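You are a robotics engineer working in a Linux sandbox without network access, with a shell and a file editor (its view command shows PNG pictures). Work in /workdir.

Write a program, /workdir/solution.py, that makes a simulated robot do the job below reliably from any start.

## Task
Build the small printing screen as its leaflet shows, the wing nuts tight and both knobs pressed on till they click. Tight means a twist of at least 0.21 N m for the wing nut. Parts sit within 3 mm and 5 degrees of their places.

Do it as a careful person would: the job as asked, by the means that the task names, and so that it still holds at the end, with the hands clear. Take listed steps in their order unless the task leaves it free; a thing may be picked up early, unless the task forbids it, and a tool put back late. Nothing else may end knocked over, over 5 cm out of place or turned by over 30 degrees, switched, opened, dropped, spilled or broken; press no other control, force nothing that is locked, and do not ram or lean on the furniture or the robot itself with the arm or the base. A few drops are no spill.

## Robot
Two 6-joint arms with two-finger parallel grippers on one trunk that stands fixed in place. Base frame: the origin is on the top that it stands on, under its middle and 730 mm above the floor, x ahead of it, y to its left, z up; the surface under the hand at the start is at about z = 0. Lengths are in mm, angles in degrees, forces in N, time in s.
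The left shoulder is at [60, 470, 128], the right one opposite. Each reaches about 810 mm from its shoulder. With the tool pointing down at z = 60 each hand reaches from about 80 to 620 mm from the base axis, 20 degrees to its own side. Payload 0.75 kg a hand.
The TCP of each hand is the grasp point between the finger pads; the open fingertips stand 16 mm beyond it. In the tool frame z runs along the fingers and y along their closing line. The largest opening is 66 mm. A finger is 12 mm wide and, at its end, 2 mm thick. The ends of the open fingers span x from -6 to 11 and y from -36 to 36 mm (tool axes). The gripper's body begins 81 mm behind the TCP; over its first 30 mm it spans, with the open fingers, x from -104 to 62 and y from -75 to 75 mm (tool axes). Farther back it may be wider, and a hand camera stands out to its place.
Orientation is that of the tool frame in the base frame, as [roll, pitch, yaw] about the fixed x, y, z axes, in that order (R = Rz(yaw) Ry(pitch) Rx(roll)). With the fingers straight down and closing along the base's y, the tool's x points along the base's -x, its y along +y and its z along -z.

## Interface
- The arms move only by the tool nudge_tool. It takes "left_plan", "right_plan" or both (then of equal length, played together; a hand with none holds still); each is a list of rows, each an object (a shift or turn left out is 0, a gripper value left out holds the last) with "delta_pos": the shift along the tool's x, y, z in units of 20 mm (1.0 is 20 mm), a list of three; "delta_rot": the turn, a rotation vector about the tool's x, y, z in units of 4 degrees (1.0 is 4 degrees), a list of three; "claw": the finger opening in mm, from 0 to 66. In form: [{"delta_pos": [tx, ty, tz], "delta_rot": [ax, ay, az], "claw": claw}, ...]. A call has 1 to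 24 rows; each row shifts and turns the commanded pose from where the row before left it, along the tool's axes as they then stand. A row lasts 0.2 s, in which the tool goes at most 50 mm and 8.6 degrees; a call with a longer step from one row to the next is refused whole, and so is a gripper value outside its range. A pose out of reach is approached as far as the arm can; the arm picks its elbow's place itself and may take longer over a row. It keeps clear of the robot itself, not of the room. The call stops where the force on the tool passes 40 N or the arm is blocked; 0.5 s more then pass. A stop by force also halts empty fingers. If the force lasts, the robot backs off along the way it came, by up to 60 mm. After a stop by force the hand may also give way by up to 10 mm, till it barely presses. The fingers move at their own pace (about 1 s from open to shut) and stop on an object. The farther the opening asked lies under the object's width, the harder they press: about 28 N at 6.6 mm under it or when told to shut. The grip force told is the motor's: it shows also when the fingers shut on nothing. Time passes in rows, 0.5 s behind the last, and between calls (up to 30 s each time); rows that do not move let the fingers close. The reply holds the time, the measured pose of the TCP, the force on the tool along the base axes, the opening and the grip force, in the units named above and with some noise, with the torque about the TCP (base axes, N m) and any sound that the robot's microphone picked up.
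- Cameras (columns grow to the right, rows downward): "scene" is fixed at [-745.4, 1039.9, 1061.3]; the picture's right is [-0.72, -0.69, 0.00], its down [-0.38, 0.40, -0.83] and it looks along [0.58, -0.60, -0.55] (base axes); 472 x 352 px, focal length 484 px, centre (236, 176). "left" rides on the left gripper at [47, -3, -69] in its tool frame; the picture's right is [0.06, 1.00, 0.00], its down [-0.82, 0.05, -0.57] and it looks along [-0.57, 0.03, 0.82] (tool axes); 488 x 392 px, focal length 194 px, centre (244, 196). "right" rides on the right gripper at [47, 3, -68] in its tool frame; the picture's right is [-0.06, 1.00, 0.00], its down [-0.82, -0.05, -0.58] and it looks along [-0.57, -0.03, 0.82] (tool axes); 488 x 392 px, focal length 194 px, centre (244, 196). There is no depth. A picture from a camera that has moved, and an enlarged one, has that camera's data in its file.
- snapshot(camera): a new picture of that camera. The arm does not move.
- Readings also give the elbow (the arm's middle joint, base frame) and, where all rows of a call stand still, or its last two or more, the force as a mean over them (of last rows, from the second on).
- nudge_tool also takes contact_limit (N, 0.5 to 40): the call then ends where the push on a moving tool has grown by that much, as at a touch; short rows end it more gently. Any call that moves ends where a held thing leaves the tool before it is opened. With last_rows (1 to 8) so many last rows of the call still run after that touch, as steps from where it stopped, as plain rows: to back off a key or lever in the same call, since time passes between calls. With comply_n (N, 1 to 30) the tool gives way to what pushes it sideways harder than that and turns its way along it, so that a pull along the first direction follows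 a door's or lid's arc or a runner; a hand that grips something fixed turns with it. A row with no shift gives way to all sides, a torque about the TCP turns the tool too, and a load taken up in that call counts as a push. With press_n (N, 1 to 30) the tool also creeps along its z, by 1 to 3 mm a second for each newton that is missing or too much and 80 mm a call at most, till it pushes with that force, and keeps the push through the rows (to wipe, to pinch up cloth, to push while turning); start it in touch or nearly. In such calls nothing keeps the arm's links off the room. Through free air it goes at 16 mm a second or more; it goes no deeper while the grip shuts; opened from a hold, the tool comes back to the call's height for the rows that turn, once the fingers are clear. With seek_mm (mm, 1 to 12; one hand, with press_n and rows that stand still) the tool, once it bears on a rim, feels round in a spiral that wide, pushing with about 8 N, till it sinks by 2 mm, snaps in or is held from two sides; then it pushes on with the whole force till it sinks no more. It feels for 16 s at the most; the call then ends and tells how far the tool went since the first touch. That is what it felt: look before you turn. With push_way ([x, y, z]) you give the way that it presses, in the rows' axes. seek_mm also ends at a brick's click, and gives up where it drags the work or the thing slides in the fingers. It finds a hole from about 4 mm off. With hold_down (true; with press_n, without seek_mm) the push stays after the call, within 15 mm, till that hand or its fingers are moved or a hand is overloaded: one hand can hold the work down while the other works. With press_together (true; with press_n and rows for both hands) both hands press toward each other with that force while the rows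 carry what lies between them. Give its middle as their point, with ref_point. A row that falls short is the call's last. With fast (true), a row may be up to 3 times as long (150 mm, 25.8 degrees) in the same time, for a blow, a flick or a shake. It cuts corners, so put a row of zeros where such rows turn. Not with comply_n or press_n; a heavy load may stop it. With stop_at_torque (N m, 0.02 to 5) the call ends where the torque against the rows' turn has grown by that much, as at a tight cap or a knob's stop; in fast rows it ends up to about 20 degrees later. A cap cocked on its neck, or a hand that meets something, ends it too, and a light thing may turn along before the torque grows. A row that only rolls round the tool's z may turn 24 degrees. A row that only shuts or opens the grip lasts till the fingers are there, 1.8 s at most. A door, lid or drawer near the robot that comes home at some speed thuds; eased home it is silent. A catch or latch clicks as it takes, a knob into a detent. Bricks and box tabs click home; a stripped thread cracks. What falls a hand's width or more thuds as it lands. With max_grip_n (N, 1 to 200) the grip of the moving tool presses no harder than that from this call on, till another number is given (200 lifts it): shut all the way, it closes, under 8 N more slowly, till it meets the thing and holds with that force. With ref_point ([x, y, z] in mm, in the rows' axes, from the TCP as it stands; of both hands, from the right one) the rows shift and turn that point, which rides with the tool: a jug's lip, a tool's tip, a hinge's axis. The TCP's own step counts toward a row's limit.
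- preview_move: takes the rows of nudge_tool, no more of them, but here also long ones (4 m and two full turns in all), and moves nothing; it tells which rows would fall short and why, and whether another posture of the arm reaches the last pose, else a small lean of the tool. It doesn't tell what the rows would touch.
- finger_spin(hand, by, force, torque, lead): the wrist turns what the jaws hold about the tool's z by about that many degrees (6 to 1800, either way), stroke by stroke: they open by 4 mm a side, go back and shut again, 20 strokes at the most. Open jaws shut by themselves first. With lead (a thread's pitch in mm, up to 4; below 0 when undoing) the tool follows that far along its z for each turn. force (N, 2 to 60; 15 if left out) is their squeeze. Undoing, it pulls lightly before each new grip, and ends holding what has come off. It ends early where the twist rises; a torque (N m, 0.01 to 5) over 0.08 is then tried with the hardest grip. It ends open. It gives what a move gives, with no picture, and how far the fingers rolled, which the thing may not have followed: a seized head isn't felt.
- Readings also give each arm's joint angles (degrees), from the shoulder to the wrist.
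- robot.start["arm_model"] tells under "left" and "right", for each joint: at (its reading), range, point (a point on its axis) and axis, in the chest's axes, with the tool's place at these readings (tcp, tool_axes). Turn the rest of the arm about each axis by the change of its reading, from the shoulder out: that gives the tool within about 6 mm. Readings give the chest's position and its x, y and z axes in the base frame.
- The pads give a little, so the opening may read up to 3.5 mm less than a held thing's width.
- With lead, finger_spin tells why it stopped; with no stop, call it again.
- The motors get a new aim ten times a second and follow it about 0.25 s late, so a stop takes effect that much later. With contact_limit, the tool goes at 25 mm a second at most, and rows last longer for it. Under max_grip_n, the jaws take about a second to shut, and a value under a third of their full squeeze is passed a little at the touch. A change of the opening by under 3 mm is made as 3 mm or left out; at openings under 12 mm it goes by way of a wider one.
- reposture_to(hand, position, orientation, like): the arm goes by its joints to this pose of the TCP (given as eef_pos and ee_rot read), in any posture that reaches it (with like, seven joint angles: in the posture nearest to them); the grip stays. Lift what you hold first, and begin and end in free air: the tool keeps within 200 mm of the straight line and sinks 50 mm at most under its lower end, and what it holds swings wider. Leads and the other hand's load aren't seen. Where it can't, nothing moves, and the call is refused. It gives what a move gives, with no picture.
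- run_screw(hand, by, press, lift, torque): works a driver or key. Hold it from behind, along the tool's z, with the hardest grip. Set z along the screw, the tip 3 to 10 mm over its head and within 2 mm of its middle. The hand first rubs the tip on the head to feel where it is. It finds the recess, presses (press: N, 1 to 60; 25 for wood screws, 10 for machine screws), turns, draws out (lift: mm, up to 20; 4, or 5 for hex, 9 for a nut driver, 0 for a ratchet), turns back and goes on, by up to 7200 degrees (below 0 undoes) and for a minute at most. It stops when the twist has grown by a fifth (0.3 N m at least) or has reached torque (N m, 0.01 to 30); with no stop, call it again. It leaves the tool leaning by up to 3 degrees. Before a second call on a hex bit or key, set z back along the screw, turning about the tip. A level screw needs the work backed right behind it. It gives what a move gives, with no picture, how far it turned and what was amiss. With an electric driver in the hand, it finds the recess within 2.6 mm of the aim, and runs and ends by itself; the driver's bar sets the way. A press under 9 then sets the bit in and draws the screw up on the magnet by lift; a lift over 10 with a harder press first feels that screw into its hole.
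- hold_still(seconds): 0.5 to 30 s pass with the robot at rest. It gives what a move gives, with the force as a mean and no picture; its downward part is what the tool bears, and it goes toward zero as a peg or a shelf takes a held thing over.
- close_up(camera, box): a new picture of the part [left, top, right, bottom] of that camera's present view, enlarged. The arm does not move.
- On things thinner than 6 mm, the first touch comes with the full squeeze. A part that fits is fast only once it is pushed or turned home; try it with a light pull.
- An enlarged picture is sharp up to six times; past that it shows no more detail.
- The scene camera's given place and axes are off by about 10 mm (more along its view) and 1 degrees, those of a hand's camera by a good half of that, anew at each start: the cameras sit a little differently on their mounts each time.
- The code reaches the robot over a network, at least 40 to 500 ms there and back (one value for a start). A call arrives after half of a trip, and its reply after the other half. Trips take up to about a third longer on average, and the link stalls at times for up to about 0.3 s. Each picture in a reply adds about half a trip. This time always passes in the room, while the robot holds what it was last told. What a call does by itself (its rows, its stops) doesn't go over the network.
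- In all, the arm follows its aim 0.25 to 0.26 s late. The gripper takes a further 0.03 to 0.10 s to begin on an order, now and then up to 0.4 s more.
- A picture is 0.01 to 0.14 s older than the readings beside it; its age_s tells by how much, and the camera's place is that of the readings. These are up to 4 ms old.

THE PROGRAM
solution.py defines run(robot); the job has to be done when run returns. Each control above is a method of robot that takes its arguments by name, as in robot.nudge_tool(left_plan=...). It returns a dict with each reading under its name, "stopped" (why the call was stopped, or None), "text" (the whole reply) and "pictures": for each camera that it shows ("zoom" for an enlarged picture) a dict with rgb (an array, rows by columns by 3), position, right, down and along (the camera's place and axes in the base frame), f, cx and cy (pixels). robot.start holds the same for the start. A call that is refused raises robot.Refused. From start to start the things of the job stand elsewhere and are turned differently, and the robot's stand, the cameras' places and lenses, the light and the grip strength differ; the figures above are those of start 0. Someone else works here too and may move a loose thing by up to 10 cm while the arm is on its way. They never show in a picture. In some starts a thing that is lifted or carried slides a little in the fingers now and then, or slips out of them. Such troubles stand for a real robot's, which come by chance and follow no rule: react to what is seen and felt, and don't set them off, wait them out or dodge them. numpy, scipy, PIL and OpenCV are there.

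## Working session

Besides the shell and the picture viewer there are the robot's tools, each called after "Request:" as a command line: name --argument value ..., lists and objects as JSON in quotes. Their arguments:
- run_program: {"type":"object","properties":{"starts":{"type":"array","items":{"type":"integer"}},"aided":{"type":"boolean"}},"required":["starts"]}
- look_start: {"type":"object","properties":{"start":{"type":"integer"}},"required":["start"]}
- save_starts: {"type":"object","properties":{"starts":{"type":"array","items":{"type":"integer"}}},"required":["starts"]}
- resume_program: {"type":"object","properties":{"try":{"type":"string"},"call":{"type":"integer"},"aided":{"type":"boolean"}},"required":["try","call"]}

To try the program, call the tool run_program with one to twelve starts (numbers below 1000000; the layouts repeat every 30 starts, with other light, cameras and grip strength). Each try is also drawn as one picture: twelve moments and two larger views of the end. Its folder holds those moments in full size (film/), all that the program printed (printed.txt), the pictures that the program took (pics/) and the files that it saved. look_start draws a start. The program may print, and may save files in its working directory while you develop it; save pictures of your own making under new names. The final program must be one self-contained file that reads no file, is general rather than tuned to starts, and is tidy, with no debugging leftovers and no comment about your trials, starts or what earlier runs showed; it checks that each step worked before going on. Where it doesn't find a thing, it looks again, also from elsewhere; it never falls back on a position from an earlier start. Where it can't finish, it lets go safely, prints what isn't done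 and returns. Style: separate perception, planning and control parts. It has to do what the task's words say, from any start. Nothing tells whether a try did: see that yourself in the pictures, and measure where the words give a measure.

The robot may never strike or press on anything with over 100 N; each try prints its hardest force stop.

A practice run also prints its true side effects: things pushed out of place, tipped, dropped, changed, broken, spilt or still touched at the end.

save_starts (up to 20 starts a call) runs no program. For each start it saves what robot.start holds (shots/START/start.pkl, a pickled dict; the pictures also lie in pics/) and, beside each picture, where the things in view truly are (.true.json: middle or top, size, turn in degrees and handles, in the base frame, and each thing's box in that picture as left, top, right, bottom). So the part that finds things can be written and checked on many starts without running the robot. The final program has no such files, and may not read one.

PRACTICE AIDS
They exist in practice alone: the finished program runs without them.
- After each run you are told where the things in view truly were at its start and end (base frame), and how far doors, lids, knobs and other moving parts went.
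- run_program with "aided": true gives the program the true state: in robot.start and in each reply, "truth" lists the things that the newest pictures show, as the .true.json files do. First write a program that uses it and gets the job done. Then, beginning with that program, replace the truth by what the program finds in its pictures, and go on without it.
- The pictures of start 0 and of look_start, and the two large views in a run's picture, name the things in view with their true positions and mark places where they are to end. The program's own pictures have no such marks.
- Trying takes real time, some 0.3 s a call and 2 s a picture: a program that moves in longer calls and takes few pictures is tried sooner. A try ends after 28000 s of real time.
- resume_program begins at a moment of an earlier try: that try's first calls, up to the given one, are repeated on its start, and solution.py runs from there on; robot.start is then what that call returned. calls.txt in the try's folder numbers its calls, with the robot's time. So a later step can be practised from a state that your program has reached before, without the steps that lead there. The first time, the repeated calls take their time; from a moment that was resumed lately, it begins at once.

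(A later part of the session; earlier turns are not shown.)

View /workdir/pics/m.png

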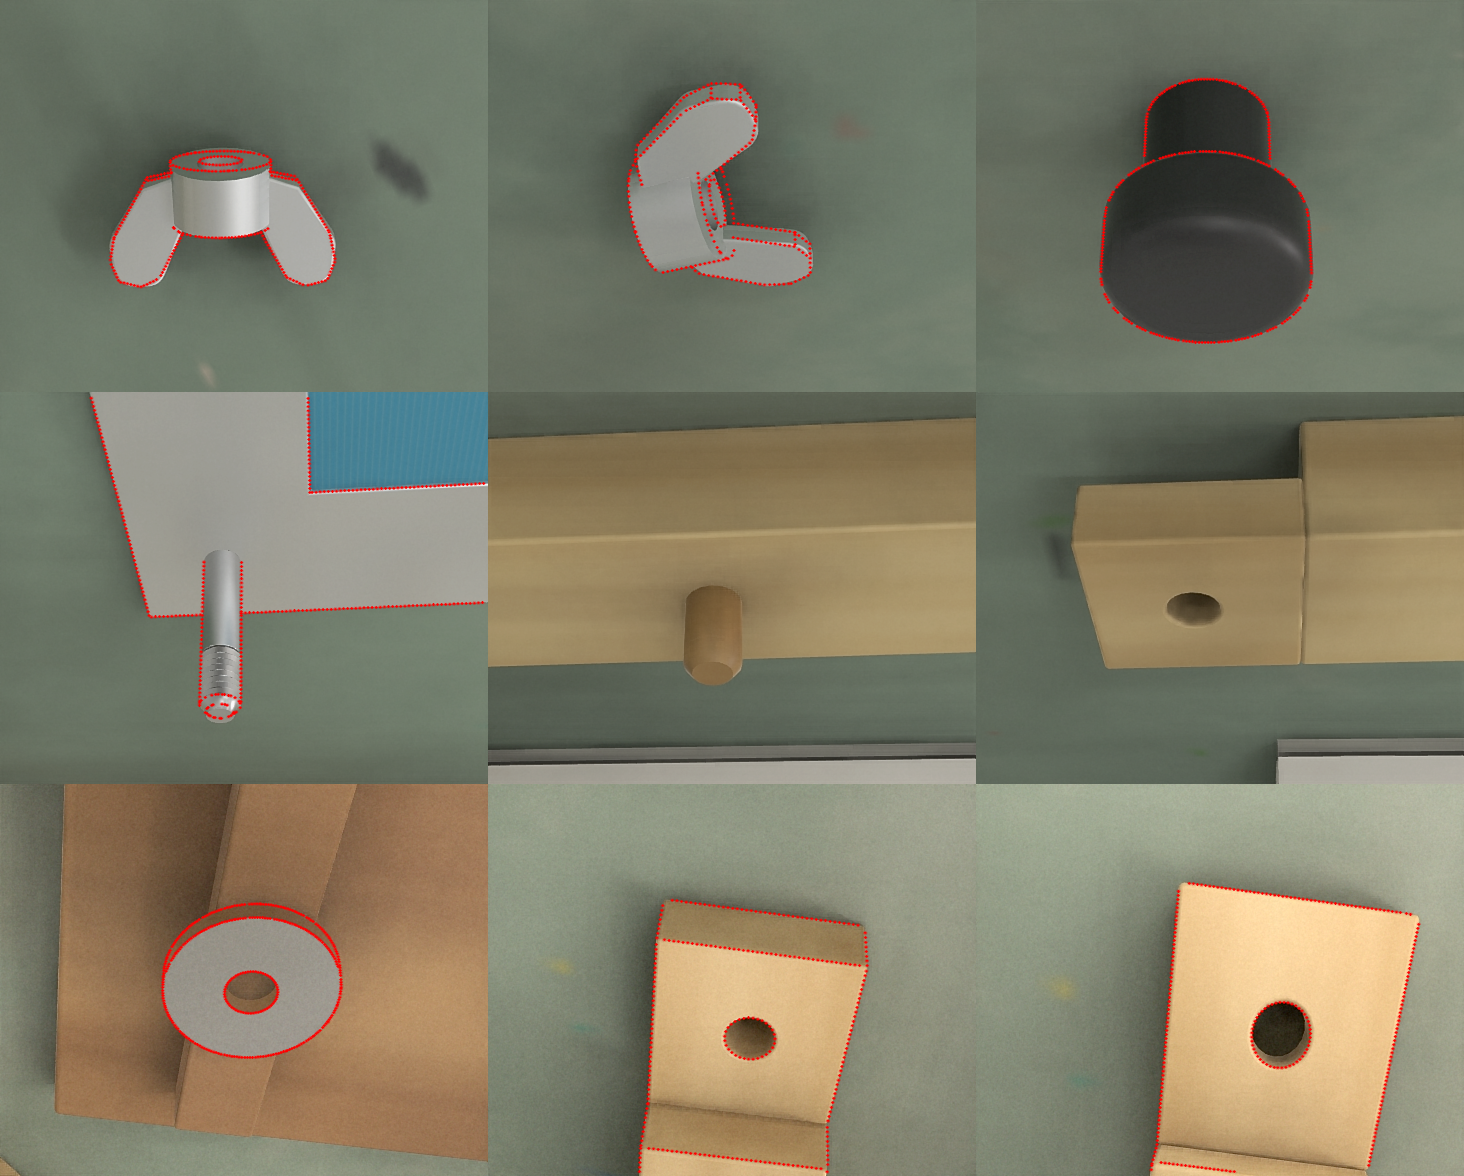

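```bash
cd /workdir; ls; wc -l src/*.py dev/*.py
```

```text
dev
pics
runs
shots
solution.py
src
start0
   168 src/a_geometry.py
   180 src/b_models.py
   136 src/c_edges.py
   118 src/d_calibration.py
    49 src/e_detect.py
    89 src/f_paths.py
   190 src/h_arm.py
     7 dev/build.py
    40 dev/dims.py
    31 dev/dv.py
    31 dev/fitall.py
    45 dev/fitarm.py
    39 dev/fitfing.py
   100 dev/lib0.py
    16 dev/mont.py
    24 dev/mounts.py
    18 dev/plot.py
   942 dev/sol.py
    13 dev/t_fing.py
    18 dev/t_probe.py
    56 dev/t_servo.py
    36 dev/t_survey.py
    51 dev/vis0.py
    19 dev/wrap.py
  2416 total
```

```bash
cd /workdir; cat src/a_geometry.py src/b_models.py
```

```text
"""Builds the small printing screen: bars, washers, wing nuts and knobs go on the stencil panel.

Parts of this file, in order: geometry, part models, perception, planning, control, the job.
Lengths are in mm, angles in degrees, poses are 4x4 matrices in the base frame.
"""
import itertools

import cv2
import numpy as np
from scipy.ndimage import map_coordinates
from scipy.optimize import least_squares
from scipy.spatial import ConvexHull
from scipy.spatial.transform import Rotation

# ======================================================================================
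# Geometry and arm kinematics
# ======================================================================================


def rot_x(a):
    c, s = np.cos(np.radians(a)), np.sin(np.radians(a))
    return np.array([[1, 0, 0], [0, c, -s], [0, s, c]])


def rot_y(a):
    c, s = np.cos(np.radians(a)), np.sin(np.radians(a))
    return np.array([[c, 0, s], [0, 1, 0], [-s, 0, c]])


def rot_z(a):
    c, s = np.cos(np.radians(a)), np.sin(np.radians(a))
    return np.array([[c, -s, 0], [s, c, 0], [0, 0, 1]])


def rot_of(vector):
    return Rotation.from_rotvec(np.array(vector, float), degrees=True).as_matrix()


def vector_of(R):
    return Rotation.from_matrix(R).as_rotvec(degrees=True)


def pose(R=None, p=(0, 0, 0)):
    T = np.eye(4)
    if R is not None:
        T[:3, :3] = R
    T[:3, 3] = p
    return T


def shift(x=0.0, y=0.0, z=0.0):
    return pose(None, (x, y, z))


def flat_pose(x, y, yaw, z=0.0):
    return pose(rot_z(yaw), (x, y, z))


def twist(v):
    """The pose of a rotation vector and a shift."""
    return pose(rot_of(v[:3]), v[3:6])


def inverse(T):
    return pose(T[:3, :3].T, -T[:3, :3].T @ T[:3, 3])


def apply(T, X):
    return np.asarray(X, float) @ T[:3, :3].T + T[:3, 3]


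def blend(A, B, t):
    R = A[:3, :3] @ rot_of(t * vector_of(A[:3, :3].T @ B[:3, :3]))
    return pose(R, A[:3, 3] + t * (B[:3, 3] - A[:3, 3]))


def pose_error(goal, T):
    """The shift and the turn (base axes) that lead from T to the goal."""
    return np.r_[goal[:3, 3] - T[:3, 3], vector_of(goal[:3, :3] @ T[:3, :3].T)]


def heading(v):
    return float(np.degrees(np.arctan2(v[1], v[0])))


def yaw_of(T):
    return heading(T[:3, 0])


def tilt_of(T):
    return float(np.degrees(np.arccos(np.clip(T[2, 2], -1, 1))))


def wrap(a, period=360.0):
    return (a + period / 2) % period - period / 2


def norm(v):
    return float(np.linalg.norm(v))


def unit(v):
    return v / (np.linalg.norm(v, axis=-1, keepdims=True) + 1e-12)


def tool_pose(p, yaw, lean=0.0):
    """Fingers down, camera looking toward `yaw`; a positive lean lowers the camera's side."""
    return pose(rot_z(yaw) @ rot_y(180.0 - lean), p)


SHOULDER = {"left": np.array([60.0, 470.0, 128.0]), "right": np.array([60.0, -470.0, 128.0])}
UPPER_ARM, ELBOW_OFFSET, FOREARM, HAND = 305.85, 11.227, 300.0, 199.8
JOINT_LOW = np.array([-170.0, -98.0, 24.0, -170.0, 12.0, -171.0])
JOINT_HIGH = np.array([170.0, 66.0, 170.0, 170.0, 122.0, 171.0])
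JOINT_SIGN = {"left": np.array([-1, 1, 1, -1, 1, -1]), "right": np.ones(6)}


def chain(side, q):
    """The tool's pose, and a point and the axis of each joint."""
    base = rot_z(q[0])
    shoulder = SHOULDER[side]
    elbow = shoulder + base @ rot_y(q[1] + ELBOW_OFFSET)[:, 2] * UPPER_ARM
    fore = base @ rot_y(q[1] + q[2])
    wrist = elbow + fore[:, 2] * FOREARM
    bent = fore @ rot_z(q[3]) @ rot_y(q[4])
    points = np.array([shoulder, shoulder, elbow, wrist, wrist, wrist])
    axes = np.array([base[:, 2], base[:, 1], base[:, 1], fore[:, 2], bent[:, 1], bent[:, 2]])
    return pose(bent @ rot_z(q[5]), wrist + bent[:, 2] * HAND), points, axes


def forward(side, q):
    return chain(side, q)[0]


def solve_joints(side, T):
    """The elbow-up joint angles for a tool pose, or None beyond the arm's length."""
    w = T[:3, 3] - T[:3, 2] * HAND - SHOULDER[side]
    cosine = (w @ w - UPPER_ARM ** 2 - FOREARM ** 2) / (2 * UPPER_ARM * FOREARM)
    if abs(cosine) > 1:
        return None
    bend = np.arccos(cosine)
    upper = np.arctan2(np.hypot(w[0], w[1]), w[2]) - np.arctan2(
        FOREARM * np.sin(bend), UPPER_ARM + FOREARM * cosine)
    q = [heading(w), np.degrees(upper) - ELBOW_OFFSET, np.degrees(bend) + ELBOW_OFFSET]
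    M = (rot_z(q[0]) @ rot_y(q[1] + q[2])).T @ T[:3, :3]
    return np.array(q + [heading(M[:, 2]), tilt_of(M), heading((-M[2, 0], M[2, 1]))])


def within_limits(q, margin=0.0):
    return q is not None and bool(np.all(q > JOINT_LOW + margin) and np.all(q < JOINT_HIGH - margin))


def jacobian(side, q):
    """Shift (mm) and turn (degrees) of the tool for each degree of each joint."""
    T, points, axes = chain(side, q)
    return np.vstack([np.radians(np.cross(axes, T[:3, 3] - points)).T, axes.T])


def gravity_load(side, q):
    """About the torque (N m) that the arm's weight puts on each joint."""
    T, points, axes = chain(side, q)
    masses = ((0.3 * points[1] + 0.7 * points[2], 0.8, 2), ((points[2] + points[3]) / 2, 0.85, 3),
              (points[3] + 85 * T[:3, 2], 0.8, 6))
    load = np.zeros(6)
    for centre, mass, joints in masses:
        arm = centre - points[:joints]
        load[:joints] += 9.81e-3 * mass * (arm[:, 0] * axes[:joints, 1] - arm[:, 1] * axes[:joints, 0])
    return load
# ======================================================================================
# Part models: convex pieces and drawn lines, to be matched with edges in the pictures
# ======================================================================================


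class Solid:
    """A convex hull whose edges are rounded by adding a ball to it."""

    def __init__(self, points, rounding=0.0, crease=1.0, weight=1.0):
        points = np.asarray(points, float)
        hull = ConvexHull(points)
        normals = hull.equations[:, :3]
        self.planes = np.unique(np.round(hull.equations, 5), axis=0) - [0, 0, 0, rounding]
        self.edges = []
        for face, neighbours in enumerate(hull.neighbors):
            for corner, other in enumerate(neighbours):
                flatness = normals[face] @ normals[other]
                if other > face and flatness < 0.99999:
                    a, b = points[np.delete(hull.simplices[face], corner)]
                    self.edges.append((a, b, normals[face], normals[other], rounding,
                                       weight, weight * crease * (flatness < 0.85)))

    def hides(self, eye, X, margin):
        """Which of the points lie behind or in this solid, grown by the margin."""
        at_eye = self.planes[:, :3] @ eye + self.planes[:, 3] - margin
        rate = (X - eye) @ self.planes[:, :3].T
        t = -at_eye / np.where(np.abs(rate) < 1e-9, 1e-9, rate)
        enter = np.where(rate < 0, t, 0).max(1)
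        return enter < np.where(rate >= 0, t, 1).min(1)

    def faces_touched(self, X):
        depth = X @ self.planes[:, :3].T + self.planes[:, 3]
        return (depth.max(1) < 0.05) * (depth > -1.2).sum(1)


class Line:
    """An outline on a face, such as a hole or a print."""

    planes = None

    def __init__(self, points, normal=(0, 0, 1), weight=1.0, closed=True):
        normal = unit(np.array(normal, float))
        ends = np.roll(points, -1, 0) if closed else points[1:]
        self.edges = [(a, b, normal, normal, 0.0, weight, weight) for a, b in zip(points, ends)]


class Model:
    def __init__(self, pieces):
        self.pieces = pieces
        self.solids = [(k, piece) for k, piece in enumerate(pieces) if piece.planes is not None]
        rows = []
        for k, piece in enumerate(pieces):
            for a, b, *rest in piece.edges:
                cuts = np.linspace(a, b, int(norm(b - a) / 6) + 2)
                rows += [(p, q, *rest, k) for p, q in zip(cuts, cuts[1:])]
        (self.a, self.b, self.n1, self.n2, self.rounding, self.outline_weight, self.crease_weight,
         self.owner) = (np.array(column) for column in zip(*rows))

    def hides(self, eye, X, margin):
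        hidden = np.zeros(len(X), bool)
        for _, solid in self.solids:
            hidden |= solid.hides(eye, X, margin)
        return hidden

    def edges_seen_from(self, eye):
        """Ends, weights and pieces of the outlines and creases that face the eye."""
        ray = eye - (self.a + self.b) / 2
        front1 = (self.n1 * ray).sum(1) + self.rounding > 0
        front2 = (self.n2 * ray).sum(1) + self.rounding > 0
        outline = front1 != front2
        slant = np.minimum((self.n1 * unit(ray)).sum(1), (self.n2 * unit(ray)).sum(1))
        weight = np.where(outline, self.outline_weight, self.crease_weight * (slant > 0.12))
        out = unit(self.n1 + self.n2)
        across = unit(np.cross(self.b - self.a, ray))
        across *= np.sign((across * out).sum(1, keepdims=True))
        bulge = np.where(outline[:, None], across, out) * self.rounding[:, None]
        keep = weight > 0
        return (self.a + bulge)[keep], (self.b + bulge)[keep], weight[keep], self.owner[keep]

    def self_hidden(self, eye, X, owner):
        hidden = np.zeros(len(X), bool)
        for k, solid in self.solids:
            other = owner != k
            drawn = np.array([piece.planes is None for piece in self.pieces])[owner]
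            hidden |= other & solid.hides(eye, X, -0.1)
            hidden |= other & ~drawn & (solid.faces_touched(X) == 1)
        return hidden


def circle(radius, z, x=0.0, y=0.0, sides=32):
    a = np.radians(np.arange(sides) * 360 / sides)
    return np.c_[x + radius * np.cos(a), y + radius * np.sin(a), np.full(sides, z)]


def turned(profile, x=0.0, y=0.0, sides=32, **style):
    """A body of revolution from (radius, height) pairs."""
    return Solid(np.vstack([circle(r, z, x, y, sides) for r, z in profile]), **style)


def box(half_x, half_y, low, high, rounding=0.0, x=0.0, y=0.0, **style):
    r = rounding
    corners = itertools.product((x + r - half_x, x + half_x - r), (y + r - half_y, y + half_y - r),
                                (low + r, high - r))
    return Solid(list(corners), rounding, **style)


def flat(points, z):
    return np.c_[np.array(points, float), np.full(len(points), z)]


def rectangle(half_x, half_y):
    return np.array([(half_x, half_y), (-half_x, half_y), (-half_x, -half_y), (half_x, -half_y)], float)


STUDS = rectangle(116, 86)
PANEL_TOP, STUD_TOP = 2.0, 30.0
BAR_HEIGHT, PEG_HEIGHT, WASHER_HEIGHT = 20.0, 12.0, 2.5
LEAVES = [[(3.1, -42.8), (30.4, -37.5), (43.8, -17.7), (19.2, -21.6)],
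          [(3.1, -19.7), (25.9, -14.8), (37.3, 5.1), (16.3, 1.3)],
          [(3.1, 3.1), (21.6, 8.2), (30.8, 28.0), (13.5, 24.3)],
          [(3.1, 26.0), (16.7, 31.0), (23.9, 50.85), (10.45, 47.2)]]


def stud_model(x=0.0, y=0.0):
    return turned([(3, PANEL_TOP), (3, STUD_TOP - 1), (2, STUD_TOP)], x, y, 24, crease=0.3)


def panel_model():
    leaves = [Line(flat(np.array(leaf) * (mirror, 1), PANEL_TOP)) for leaf in LEAVES for mirror in (1, -1)]
    return Model([box(130, 100, 0, PANEL_TOP, crease=0, weight=0.3), Line(flat(rectangle(102, 72), PANEL_TOP))]
                 + leaves + [stud_model(x, y) for x, y in STUDS])


def bar_model(half, low, peg, rounding=0.8, hole=3.6):
    """A bar whose lapped ends keep the ten millimetres above `low`."""
    pieces = [box(half, 14, low, low + 10, rounding, crease=0.4),
              box(half - 28, 14, 0, BAR_HEIGHT, rounding, crease=0.4)]
    for x in (14 - half, half - 14):
        pieces += [Line(circle(hole, low + 10, x), weight=3), Line(circle(hole, low, x), (0, 0, -1), 3)]
    if peg:
        top = BAR_HEIGHT + PEG_HEIGHT
        pieces.append(turned([(4, BAR_HEIGHT), (4, top - 1), (3, top)], sides=24, crease=0.3))
    return Model(pieces)


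def washer_model(radius=11.0, hole=3.3, height=WASHER_HEIGHT):
    return Model([turned([(radius, 0), (radius, height)], sides=48), Line(circle(hole, height))])


NUT_WING = [(5.5, 1.5), (10.5, 2.5), (15.5, 10.5), (16.3, 14), (15.2, 17), (12, 17.8), (9.3, 16.5), (4.5, 8)]


def nut_model(wing=NUT_WING, radius=7.0, boss=9.0, hole=3.0, half=1.25):
    wings = [Solid([(mirror * x, y, z) for x, z in wing for y in (-half, half)], crease=0.2) for mirror in (1, -1)]
    return Model([turned([(radius, 0), (radius, boss)], crease=0.5), Line(circle(hole, 0), (0, 0, -1), 0.5),
                  Line(circle(hole, boss), weight=0.5)] + wings)


def knob_model(neck=9.0, low=16.0, head=14.0, rounding=2.5, top=30.0):
    return Model([turned([(neck, 0), (neck, low + 1)], crease=0),
                  turned([(head - rounding, low + rounding), (head - rounding, top - rounding)],
                         rounding=rounding, crease=0)])


FINGERTIP, PAD_MIDDLE = 15.5, 3.5
FINGER_OUTLINE = np.array([(12.95, 12.7, -8), (8.43, 1.56, 16.05), (8.61, -0.06, 15.46),
                           (-1.23, -0.15, 15.25), (-9.65, 2.23, -8)])
FINGER = Model([Solid([(8.5, 1.6, 16), (8.6, 0, 15.5), (-1.2, -0.1, 15.3), (-1.2, 1.6, 16),
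                       (22.5, 36, -58), (22.5, 7, -58), (-28, 7.3, -58), (-28, 36, -58)]),
                Solid([(x, y, z) for x, z in ((20, -33), (29, -46), (33, -60), (33, -75), (-28, -75), (-28, -58))
                       for y in (7, 36)])])


def finger_outlines(gap):
    return Model([Line((FINGER_OUTLINE + (0, gap / 2, 0)) * (1, side, 1), (1, 0, -1), closed=False)
                  for side in (1, -1)])


def finger_blockers(tool, gap):
    return [(FINGER, tool @ np.diag([1.0, side, 1, 1]) @ shift(y=gap / 2), 0.7) for side in (1, -1)]
```

```bash
cd /workdir; cat src/c_edges.py src/d_calibration.py
```

```text
# ======================================================================================
# Perception: pictures, and fitting a model's pose to their edges
# ======================================================================================


class Picture:
    """A picture, its camera's pose, and the posed models that may hide things in it."""

    def __init__(self, data, camera, blockers=()):
        self.rgb = np.ascontiguousarray(data["rgb"][..., :3])
        self.f, self.centre = data["f"], np.array([data["cx"], data["cy"]], float)
        self.size = np.array(self.rgb.shape[1::-1])
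        self.camera, self.blockers = camera, list(blockers)
        self.smooth = cv2.GaussianBlur(np.sqrt(self.rgb.astype(np.float32) + 8) * 16, (0, 0), 0.8)
        steps = np.linalg.norm(self.smooth[2:] - self.smooth[:-2], axis=2)
        self.faint = 3.0 + 1.5 * float(np.percentile(steps, 40))

    def project(self, X):
        Y = apply(inverse(self.camera), X)
        return self.centre + self.f * Y[..., :2] / np.maximum(Y[..., 2:], 1e-3)

    def inside(self, uv, border=3.0):
        return np.all((uv > border) & (uv < self.size - border), axis=-1)

    def on_plane(self, uv, z):
        """Where the rays through these pixels meet the height z."""
        uv = np.asarray(uv, float)
        rays = np.concatenate([(uv - self.centre) / self.f, np.ones_like(uv[..., :1])], -1) @ self.camera[:3, :3].T
        return self.camera[:3, 3] + rays * (z - self.camera[2, 3]) / np.minimum(rays[..., 2:], -1e-3)

    def hidden(self, X, extra=()):
        hidden = np.zeros(len(X), bool)
        for model, T, margin in self.blockers + list(extra):
            back = inverse(T)
            hidden |= model.hides(apply(back, self.camera[:3, 3]), apply(back, X), margin)
        return hidden

    def shows(self, X, border=3.0):
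        return self.inside(self.project(X), border) & ~self.hidden(X)

    def colours(self, uv):
        grid = (uv - 0.5).astype(np.float32)
        return cv2.remap(self.smooth, grid[..., 0], grid[..., 1], cv2.INTER_LINEAR, borderMode=cv2.BORDER_REPLICATE)


def edge_samples(picture, model, T, blockers, limit=350):
    """Evenly spaced points (model frame) on the edges that the picture should show."""
    eye = apply(inverse(T), picture.camera[:3, 3])
    a, b, weight, owner = model.edges_seen_from(eye)
    ua, ub = picture.project(apply(T, a)), picture.project(apply(T, b))
    length = np.linalg.norm(ub - ua, axis=1) * (picture.inside(ua) | picture.inside(ub))
    ends = np.cumsum(np.minimum(length, 200))
    if not len(ends) or ends[-1] < 10:
        return np.zeros((0, 3)), np.zeros((0, 3)), np.zeros(0)
    step = max(2.0, ends[-1] / limit)
    places = np.arange(step / 2, ends[-1], step)
    k = np.searchsorted(ends, places)
    X = b[k] + (a - b)[k] * ((ends[k] - places) / np.minimum(length[k], 200))[:, None]
    world = apply(T, X)
    keep = picture.inside(picture.project(world), 4) & ~model.self_hidden(eye, X, owner[k])
    keep &= ~picture.hidden(world, blockers)
    return X[keep], unit(b - a)[k][keep], weight[k][keep]


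def match_edges(picture, world, along, reach):
    """For each point: the nearest strong edge across its line, the line's normal, the edge's clarity."""
    uv = picture.project(world)
    tangent = unit(picture.project(world + 0.05 * along) - uv)
    normal = np.c_[tangent[:, 1], -tangent[:, 0]]
    offsets = np.arange(-np.ceil(reach) - 2, np.ceil(reach) + 2.1, 0.5)
    line = uv[:, None] + normal[:, None] * offsets[None, :, None]
    profile = sum(picture.colours(line + tangent[:, None] * s) for s in (-1.5, 0, 1.5)) / 3
    slope = np.linalg.norm(profile[:, 4:] - profile[:, :-4], axis=2)
    left, middle, right = slope[:, :-2], slope[:, 1:-1], slope[:, 2:]
    offsets = offsets[3:-3]
    merit = np.sqrt(middle) * np.exp(-0.7 * (offsets / reach) ** 2) * ((middle >= left) & (middle > right))
    rows, k = np.arange(len(uv)), merit.argmax(1)
    a, b, c = left[rows, k], middle[rows, k], right[rows, k]
    offset = offsets[k] + 0.25 * np.clip((c - a) / np.maximum(2 * b - a - c, 1e-6), -1, 1)
    clarity = np.clip(b / picture.faint - 1, 0, 1) * (merit[rows, k] > 0)
    return uv + normal * offset[:, None], normal, clarity


class Fit:
    """A fitted pose, the share of its edges that were found, and how well the edges fix it."""

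    def __init__(self, T, quality=0.0, count=0, information=None):
        self.pose, self.quality, self.count, self.information = T, quality, count, information


def fit_model(pictures, model, start, spread, search, prior=None, blockers=()):
    """Moves the model from `start` till its edges lie on those of the pictures.

    The spread says how far the pose may lie from the prior: turns about and shifts along the
    base axes at the model's origin. The search lists how far (mm) to look for edges in each round.
    """
    prior = start if prior is None else prior
    stiffness = 1 / np.array(spread, float) ** 2
    fit = Fit(start)
    for distance in search:
        T, matches = fit.pose, []
        for picture in pictures:
            X, along, weight = edge_samples(picture, model, T, blockers)
            if len(X) > 5:
                depth = np.median(apply(inverse(picture.camera) @ T, X)[:, 2])
                scale = picture.f / depth
                reach = float(np.clip(distance * scale, 2.0, 60.0))
                found = match_edges(picture, apply(T, X), along @ T[:3, :3].T, reach)
                matches.append((picture, X, weight, reach, 0.25 + 0.08 * scale, *found))
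        if not matches:
            return Fit(T)
        for _ in range(3):
            H, g, found, total = np.zeros((6, 6)), np.zeros(6), 0.0, 0.0
            for picture, X, weight, reach, noise, edge, normal, clarity in matches:
                world = apply(T, X)
                Y = apply(inverse(picture.camera), world)
                miss = ((edge - picture.project(world)) * normal).sum(1)
                pull = np.c_[normal, -(normal * Y[:, :2]).sum(1) / Y[:, 2]] * (picture.f / Y[:, 2:])
                pull = pull @ picture.camera[:3, :3].T
                J = np.c_[np.radians(np.cross(world - T[:3, 3], pull)), pull]
                w = weight * clarity / (1 + (miss / max(reach / 3, noise)) ** 2) ** 2
                w *= min(1.0, 40 / weight.sum()) / max(noise, reach / 10) ** 2
                H += J.T @ (J * w[:, None])
                g += J.T @ (w * miss)
                found += (weight * clarity * np.exp(-(miss / (2.5 * noise)) ** 2)).sum()
                total += weight.sum()
            back = pose_error(prior, T)[[3, 4, 5, 0, 1, 2]]
            step = np.linalg.solve(H + np.diag(stiffness), g + stiffness * back)
            T = pose(rot_of(step[:3]) @ T[:3, :3], T[:3, 3] + step[3:])
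        fit = Fit(T, found / total, sum(len(match[1]) for match in matches), H)
    return fit


def camera_pose(data):
    U, _, V = np.linalg.svd(np.c_[data["right"], data["down"], data["along"]])
    return pose(U @ V, data["position"])
# ======================================================================================
# Perception: where the hands and their cameras truly are
# ======================================================================================


def skew(v):
    return np.array([[0, -v[2], v[1]], [v[2], 0, -v[0]], [-v[1], v[0], 0]])


def carried(lever):
    """Turns a (turn, shift) at one point into that at a point `lever` away from it."""
    return np.block([[np.eye(3), np.zeros((3, 3))], [-np.radians(skew(lever)), np.eye(3)]])


class Calibration:
    """One arm's errors: joint offsets, sag under load, a tilted base and a shifted camera."""

    SPREAD = np.r_[[2.5] * 6, 0.01, 0.06, 0.1, 0.3, 0.25, 0.01, 0.4, 0.4, 0.01, 0.7, 0.7, 0.7,
                   0.3, 0.3, 0.3, 0.3, 0.3, 0.3]

    def __init__(self, side, read_tool, given_camera):
        self.side = side
        self.given_mount = inverse(read_tool) @ given_camera
        self.seen_mount = self.given_mount
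        self.errors = np.zeros(len(self.SPREAD))

    def base(self):
        centre = shift(*SHOULDER[self.side])
        return centre @ twist(self.errors[12:18]) @ inverse(centre)

    def mount(self):
        return twist(self.errors[18:]) @ self.seen_mount

    def joint_error(self, q):
        return self.errors[:6] + self.errors[6:12] * gravity_load(self.side, q)

    def tool(self, q):
        """The true tool pose at these joint readings."""
        return self.base() @ forward(self.side, q + self.joint_error(q))

    def joints(self, tool):
        """The joint readings at which the tool truly has this pose, or None."""
        q = solve_joints(self.side, inverse(self.base()) @ tool)
        return None if q is None else q - self.joint_error(q - self.errors[:6])

    def joints_of_picture(self, data):
        return solve_joints(self.side, camera_pose(data) @ inverse(self.given_mount))

    def sensitivity(self, q):
        """The tool's (turn, shift) for a unit of each error."""
        tool = self.tool(q)
        J = jacobian(self.side, q + self.joint_error(q))[[3, 4, 5, 0, 1, 2]]
        return np.hstack([J, J * gravity_load(self.side, q), carried(tool[:3, 3] - SHOULDER[self.side]),
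                          np.kron(np.eye(2), tool[:3, :3])])

    def fit_mount(self, data, gap):
        """Finds the camera's place from the fingertips in its picture; tells how well they matched."""
        picture, model = Picture(data, self.given_mount), finger_outlines(gap)
        X, along, _ = edge_samples(picture, model, np.eye(4), (), limit=80)
        out = unit(np.cross(X - self.given_mount[:3, 3], along)) * np.sign(X[:, 1:2])
        shifts = np.array(list(itertools.product(range(-20, 21, 2), range(-20, 21, 2), range(-15, 16, 3))), float)
        beside, within = (picture.colours(picture.project(X + way * 1.5 * out + shifts[:, None])).sum(2) for way in (1, -1))
        contrast = np.clip(np.log(beside / within), -0.15, 0.15).mean(1)
        fits = [fit_model([picture], model, shift(*shifts[k]), (0.5, 0.5, 0.5, 8, 8, 8), (2, 1.5, 1, 0.5, 0.3), np.eye(4))
                for k in np.argsort(-contrast)[:4]]
        best = max(fits, key=lambda fit: fit.quality)
        if best.quality > 0.75:
            self.seen_mount = inverse(best.pose) @ self.given_mount
        return best.quality


class Sighting:
    """The panel as one camera saw it at known joint readings."""

    def __init__(self, calibration, q, camera, fit):
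        self.calibration, self.q = calibration, q
        self.in_camera = inverse(camera) @ fit.pose
        move = carried(calibration.tool(q)[:3, 3] - fit.pose[:3, 3])
        scatter = move @ np.linalg.inv(fit.information + 1e-4 * np.eye(6)) @ move.T
        scatter += np.diag([0.15, 0.15, 0.15, 0.35, 0.35, 0.35]) ** 2
        self.whiten = np.linalg.inv(np.linalg.cholesky(scatter))

    def panel(self):
        return self.calibration.tool(self.q) @ self.calibration.mount() @ self.in_camera


def calibrate(calibrations, sightings):
    """Fits the arms' errors so that all sightings show one panel flat on the table.

    Returns the panel's pose and how far (in standard deviations) each sighting disagrees.
    """
    size = len(Calibration.SPREAD)
    first = sightings[-1].panel()
    place = np.array([first[0, 3], first[1, 3], yaw_of(first)])
    stiffness = np.r_[np.tile(Calibration.SPREAD ** -2, len(calibrations)), np.zeros(3)]
    for turn in range(10):
        panel = flat_pose(*place)
        H = np.diag(stiffness)
        g = -stiffness * np.concatenate([c.errors for c in calibrations] + [place])
        misses = []
        for sighting in sightings:
            calibration, seen = sighting.calibration, sighting.panel()
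            move = carried(calibration.tool(sighting.q)[:3, 3] - seen[:3, 3])
            miss = sighting.whiten @ move @ pose_error(panel, seen)[[3, 4, 5, 0, 1, 2]]
            J = np.zeros((6, len(g)))
            k = calibrations.index(calibration) * size
            J[:, k:k + size] = calibration.sensitivity(sighting.q)
            J[:, -3:] = -move[:, [3, 4, 2]]
            J = sighting.whiten @ J
            misses.append(norm(miss) / np.sqrt(6))
            weight = 1 / (1 + (misses[-1] / (2.5 if turn > 2 else 30)) ** 2)
            H += weight * J.T @ J
            g += weight * J.T @ miss
        step = np.linalg.solve(H, g)
        for k, calibration in enumerate(calibrations):
            calibration.errors = calibration.errors + step[k * size:(k + 1) * size]
        place = place + step[-3:]
    return flat_pose(*place), np.array(misses)
```

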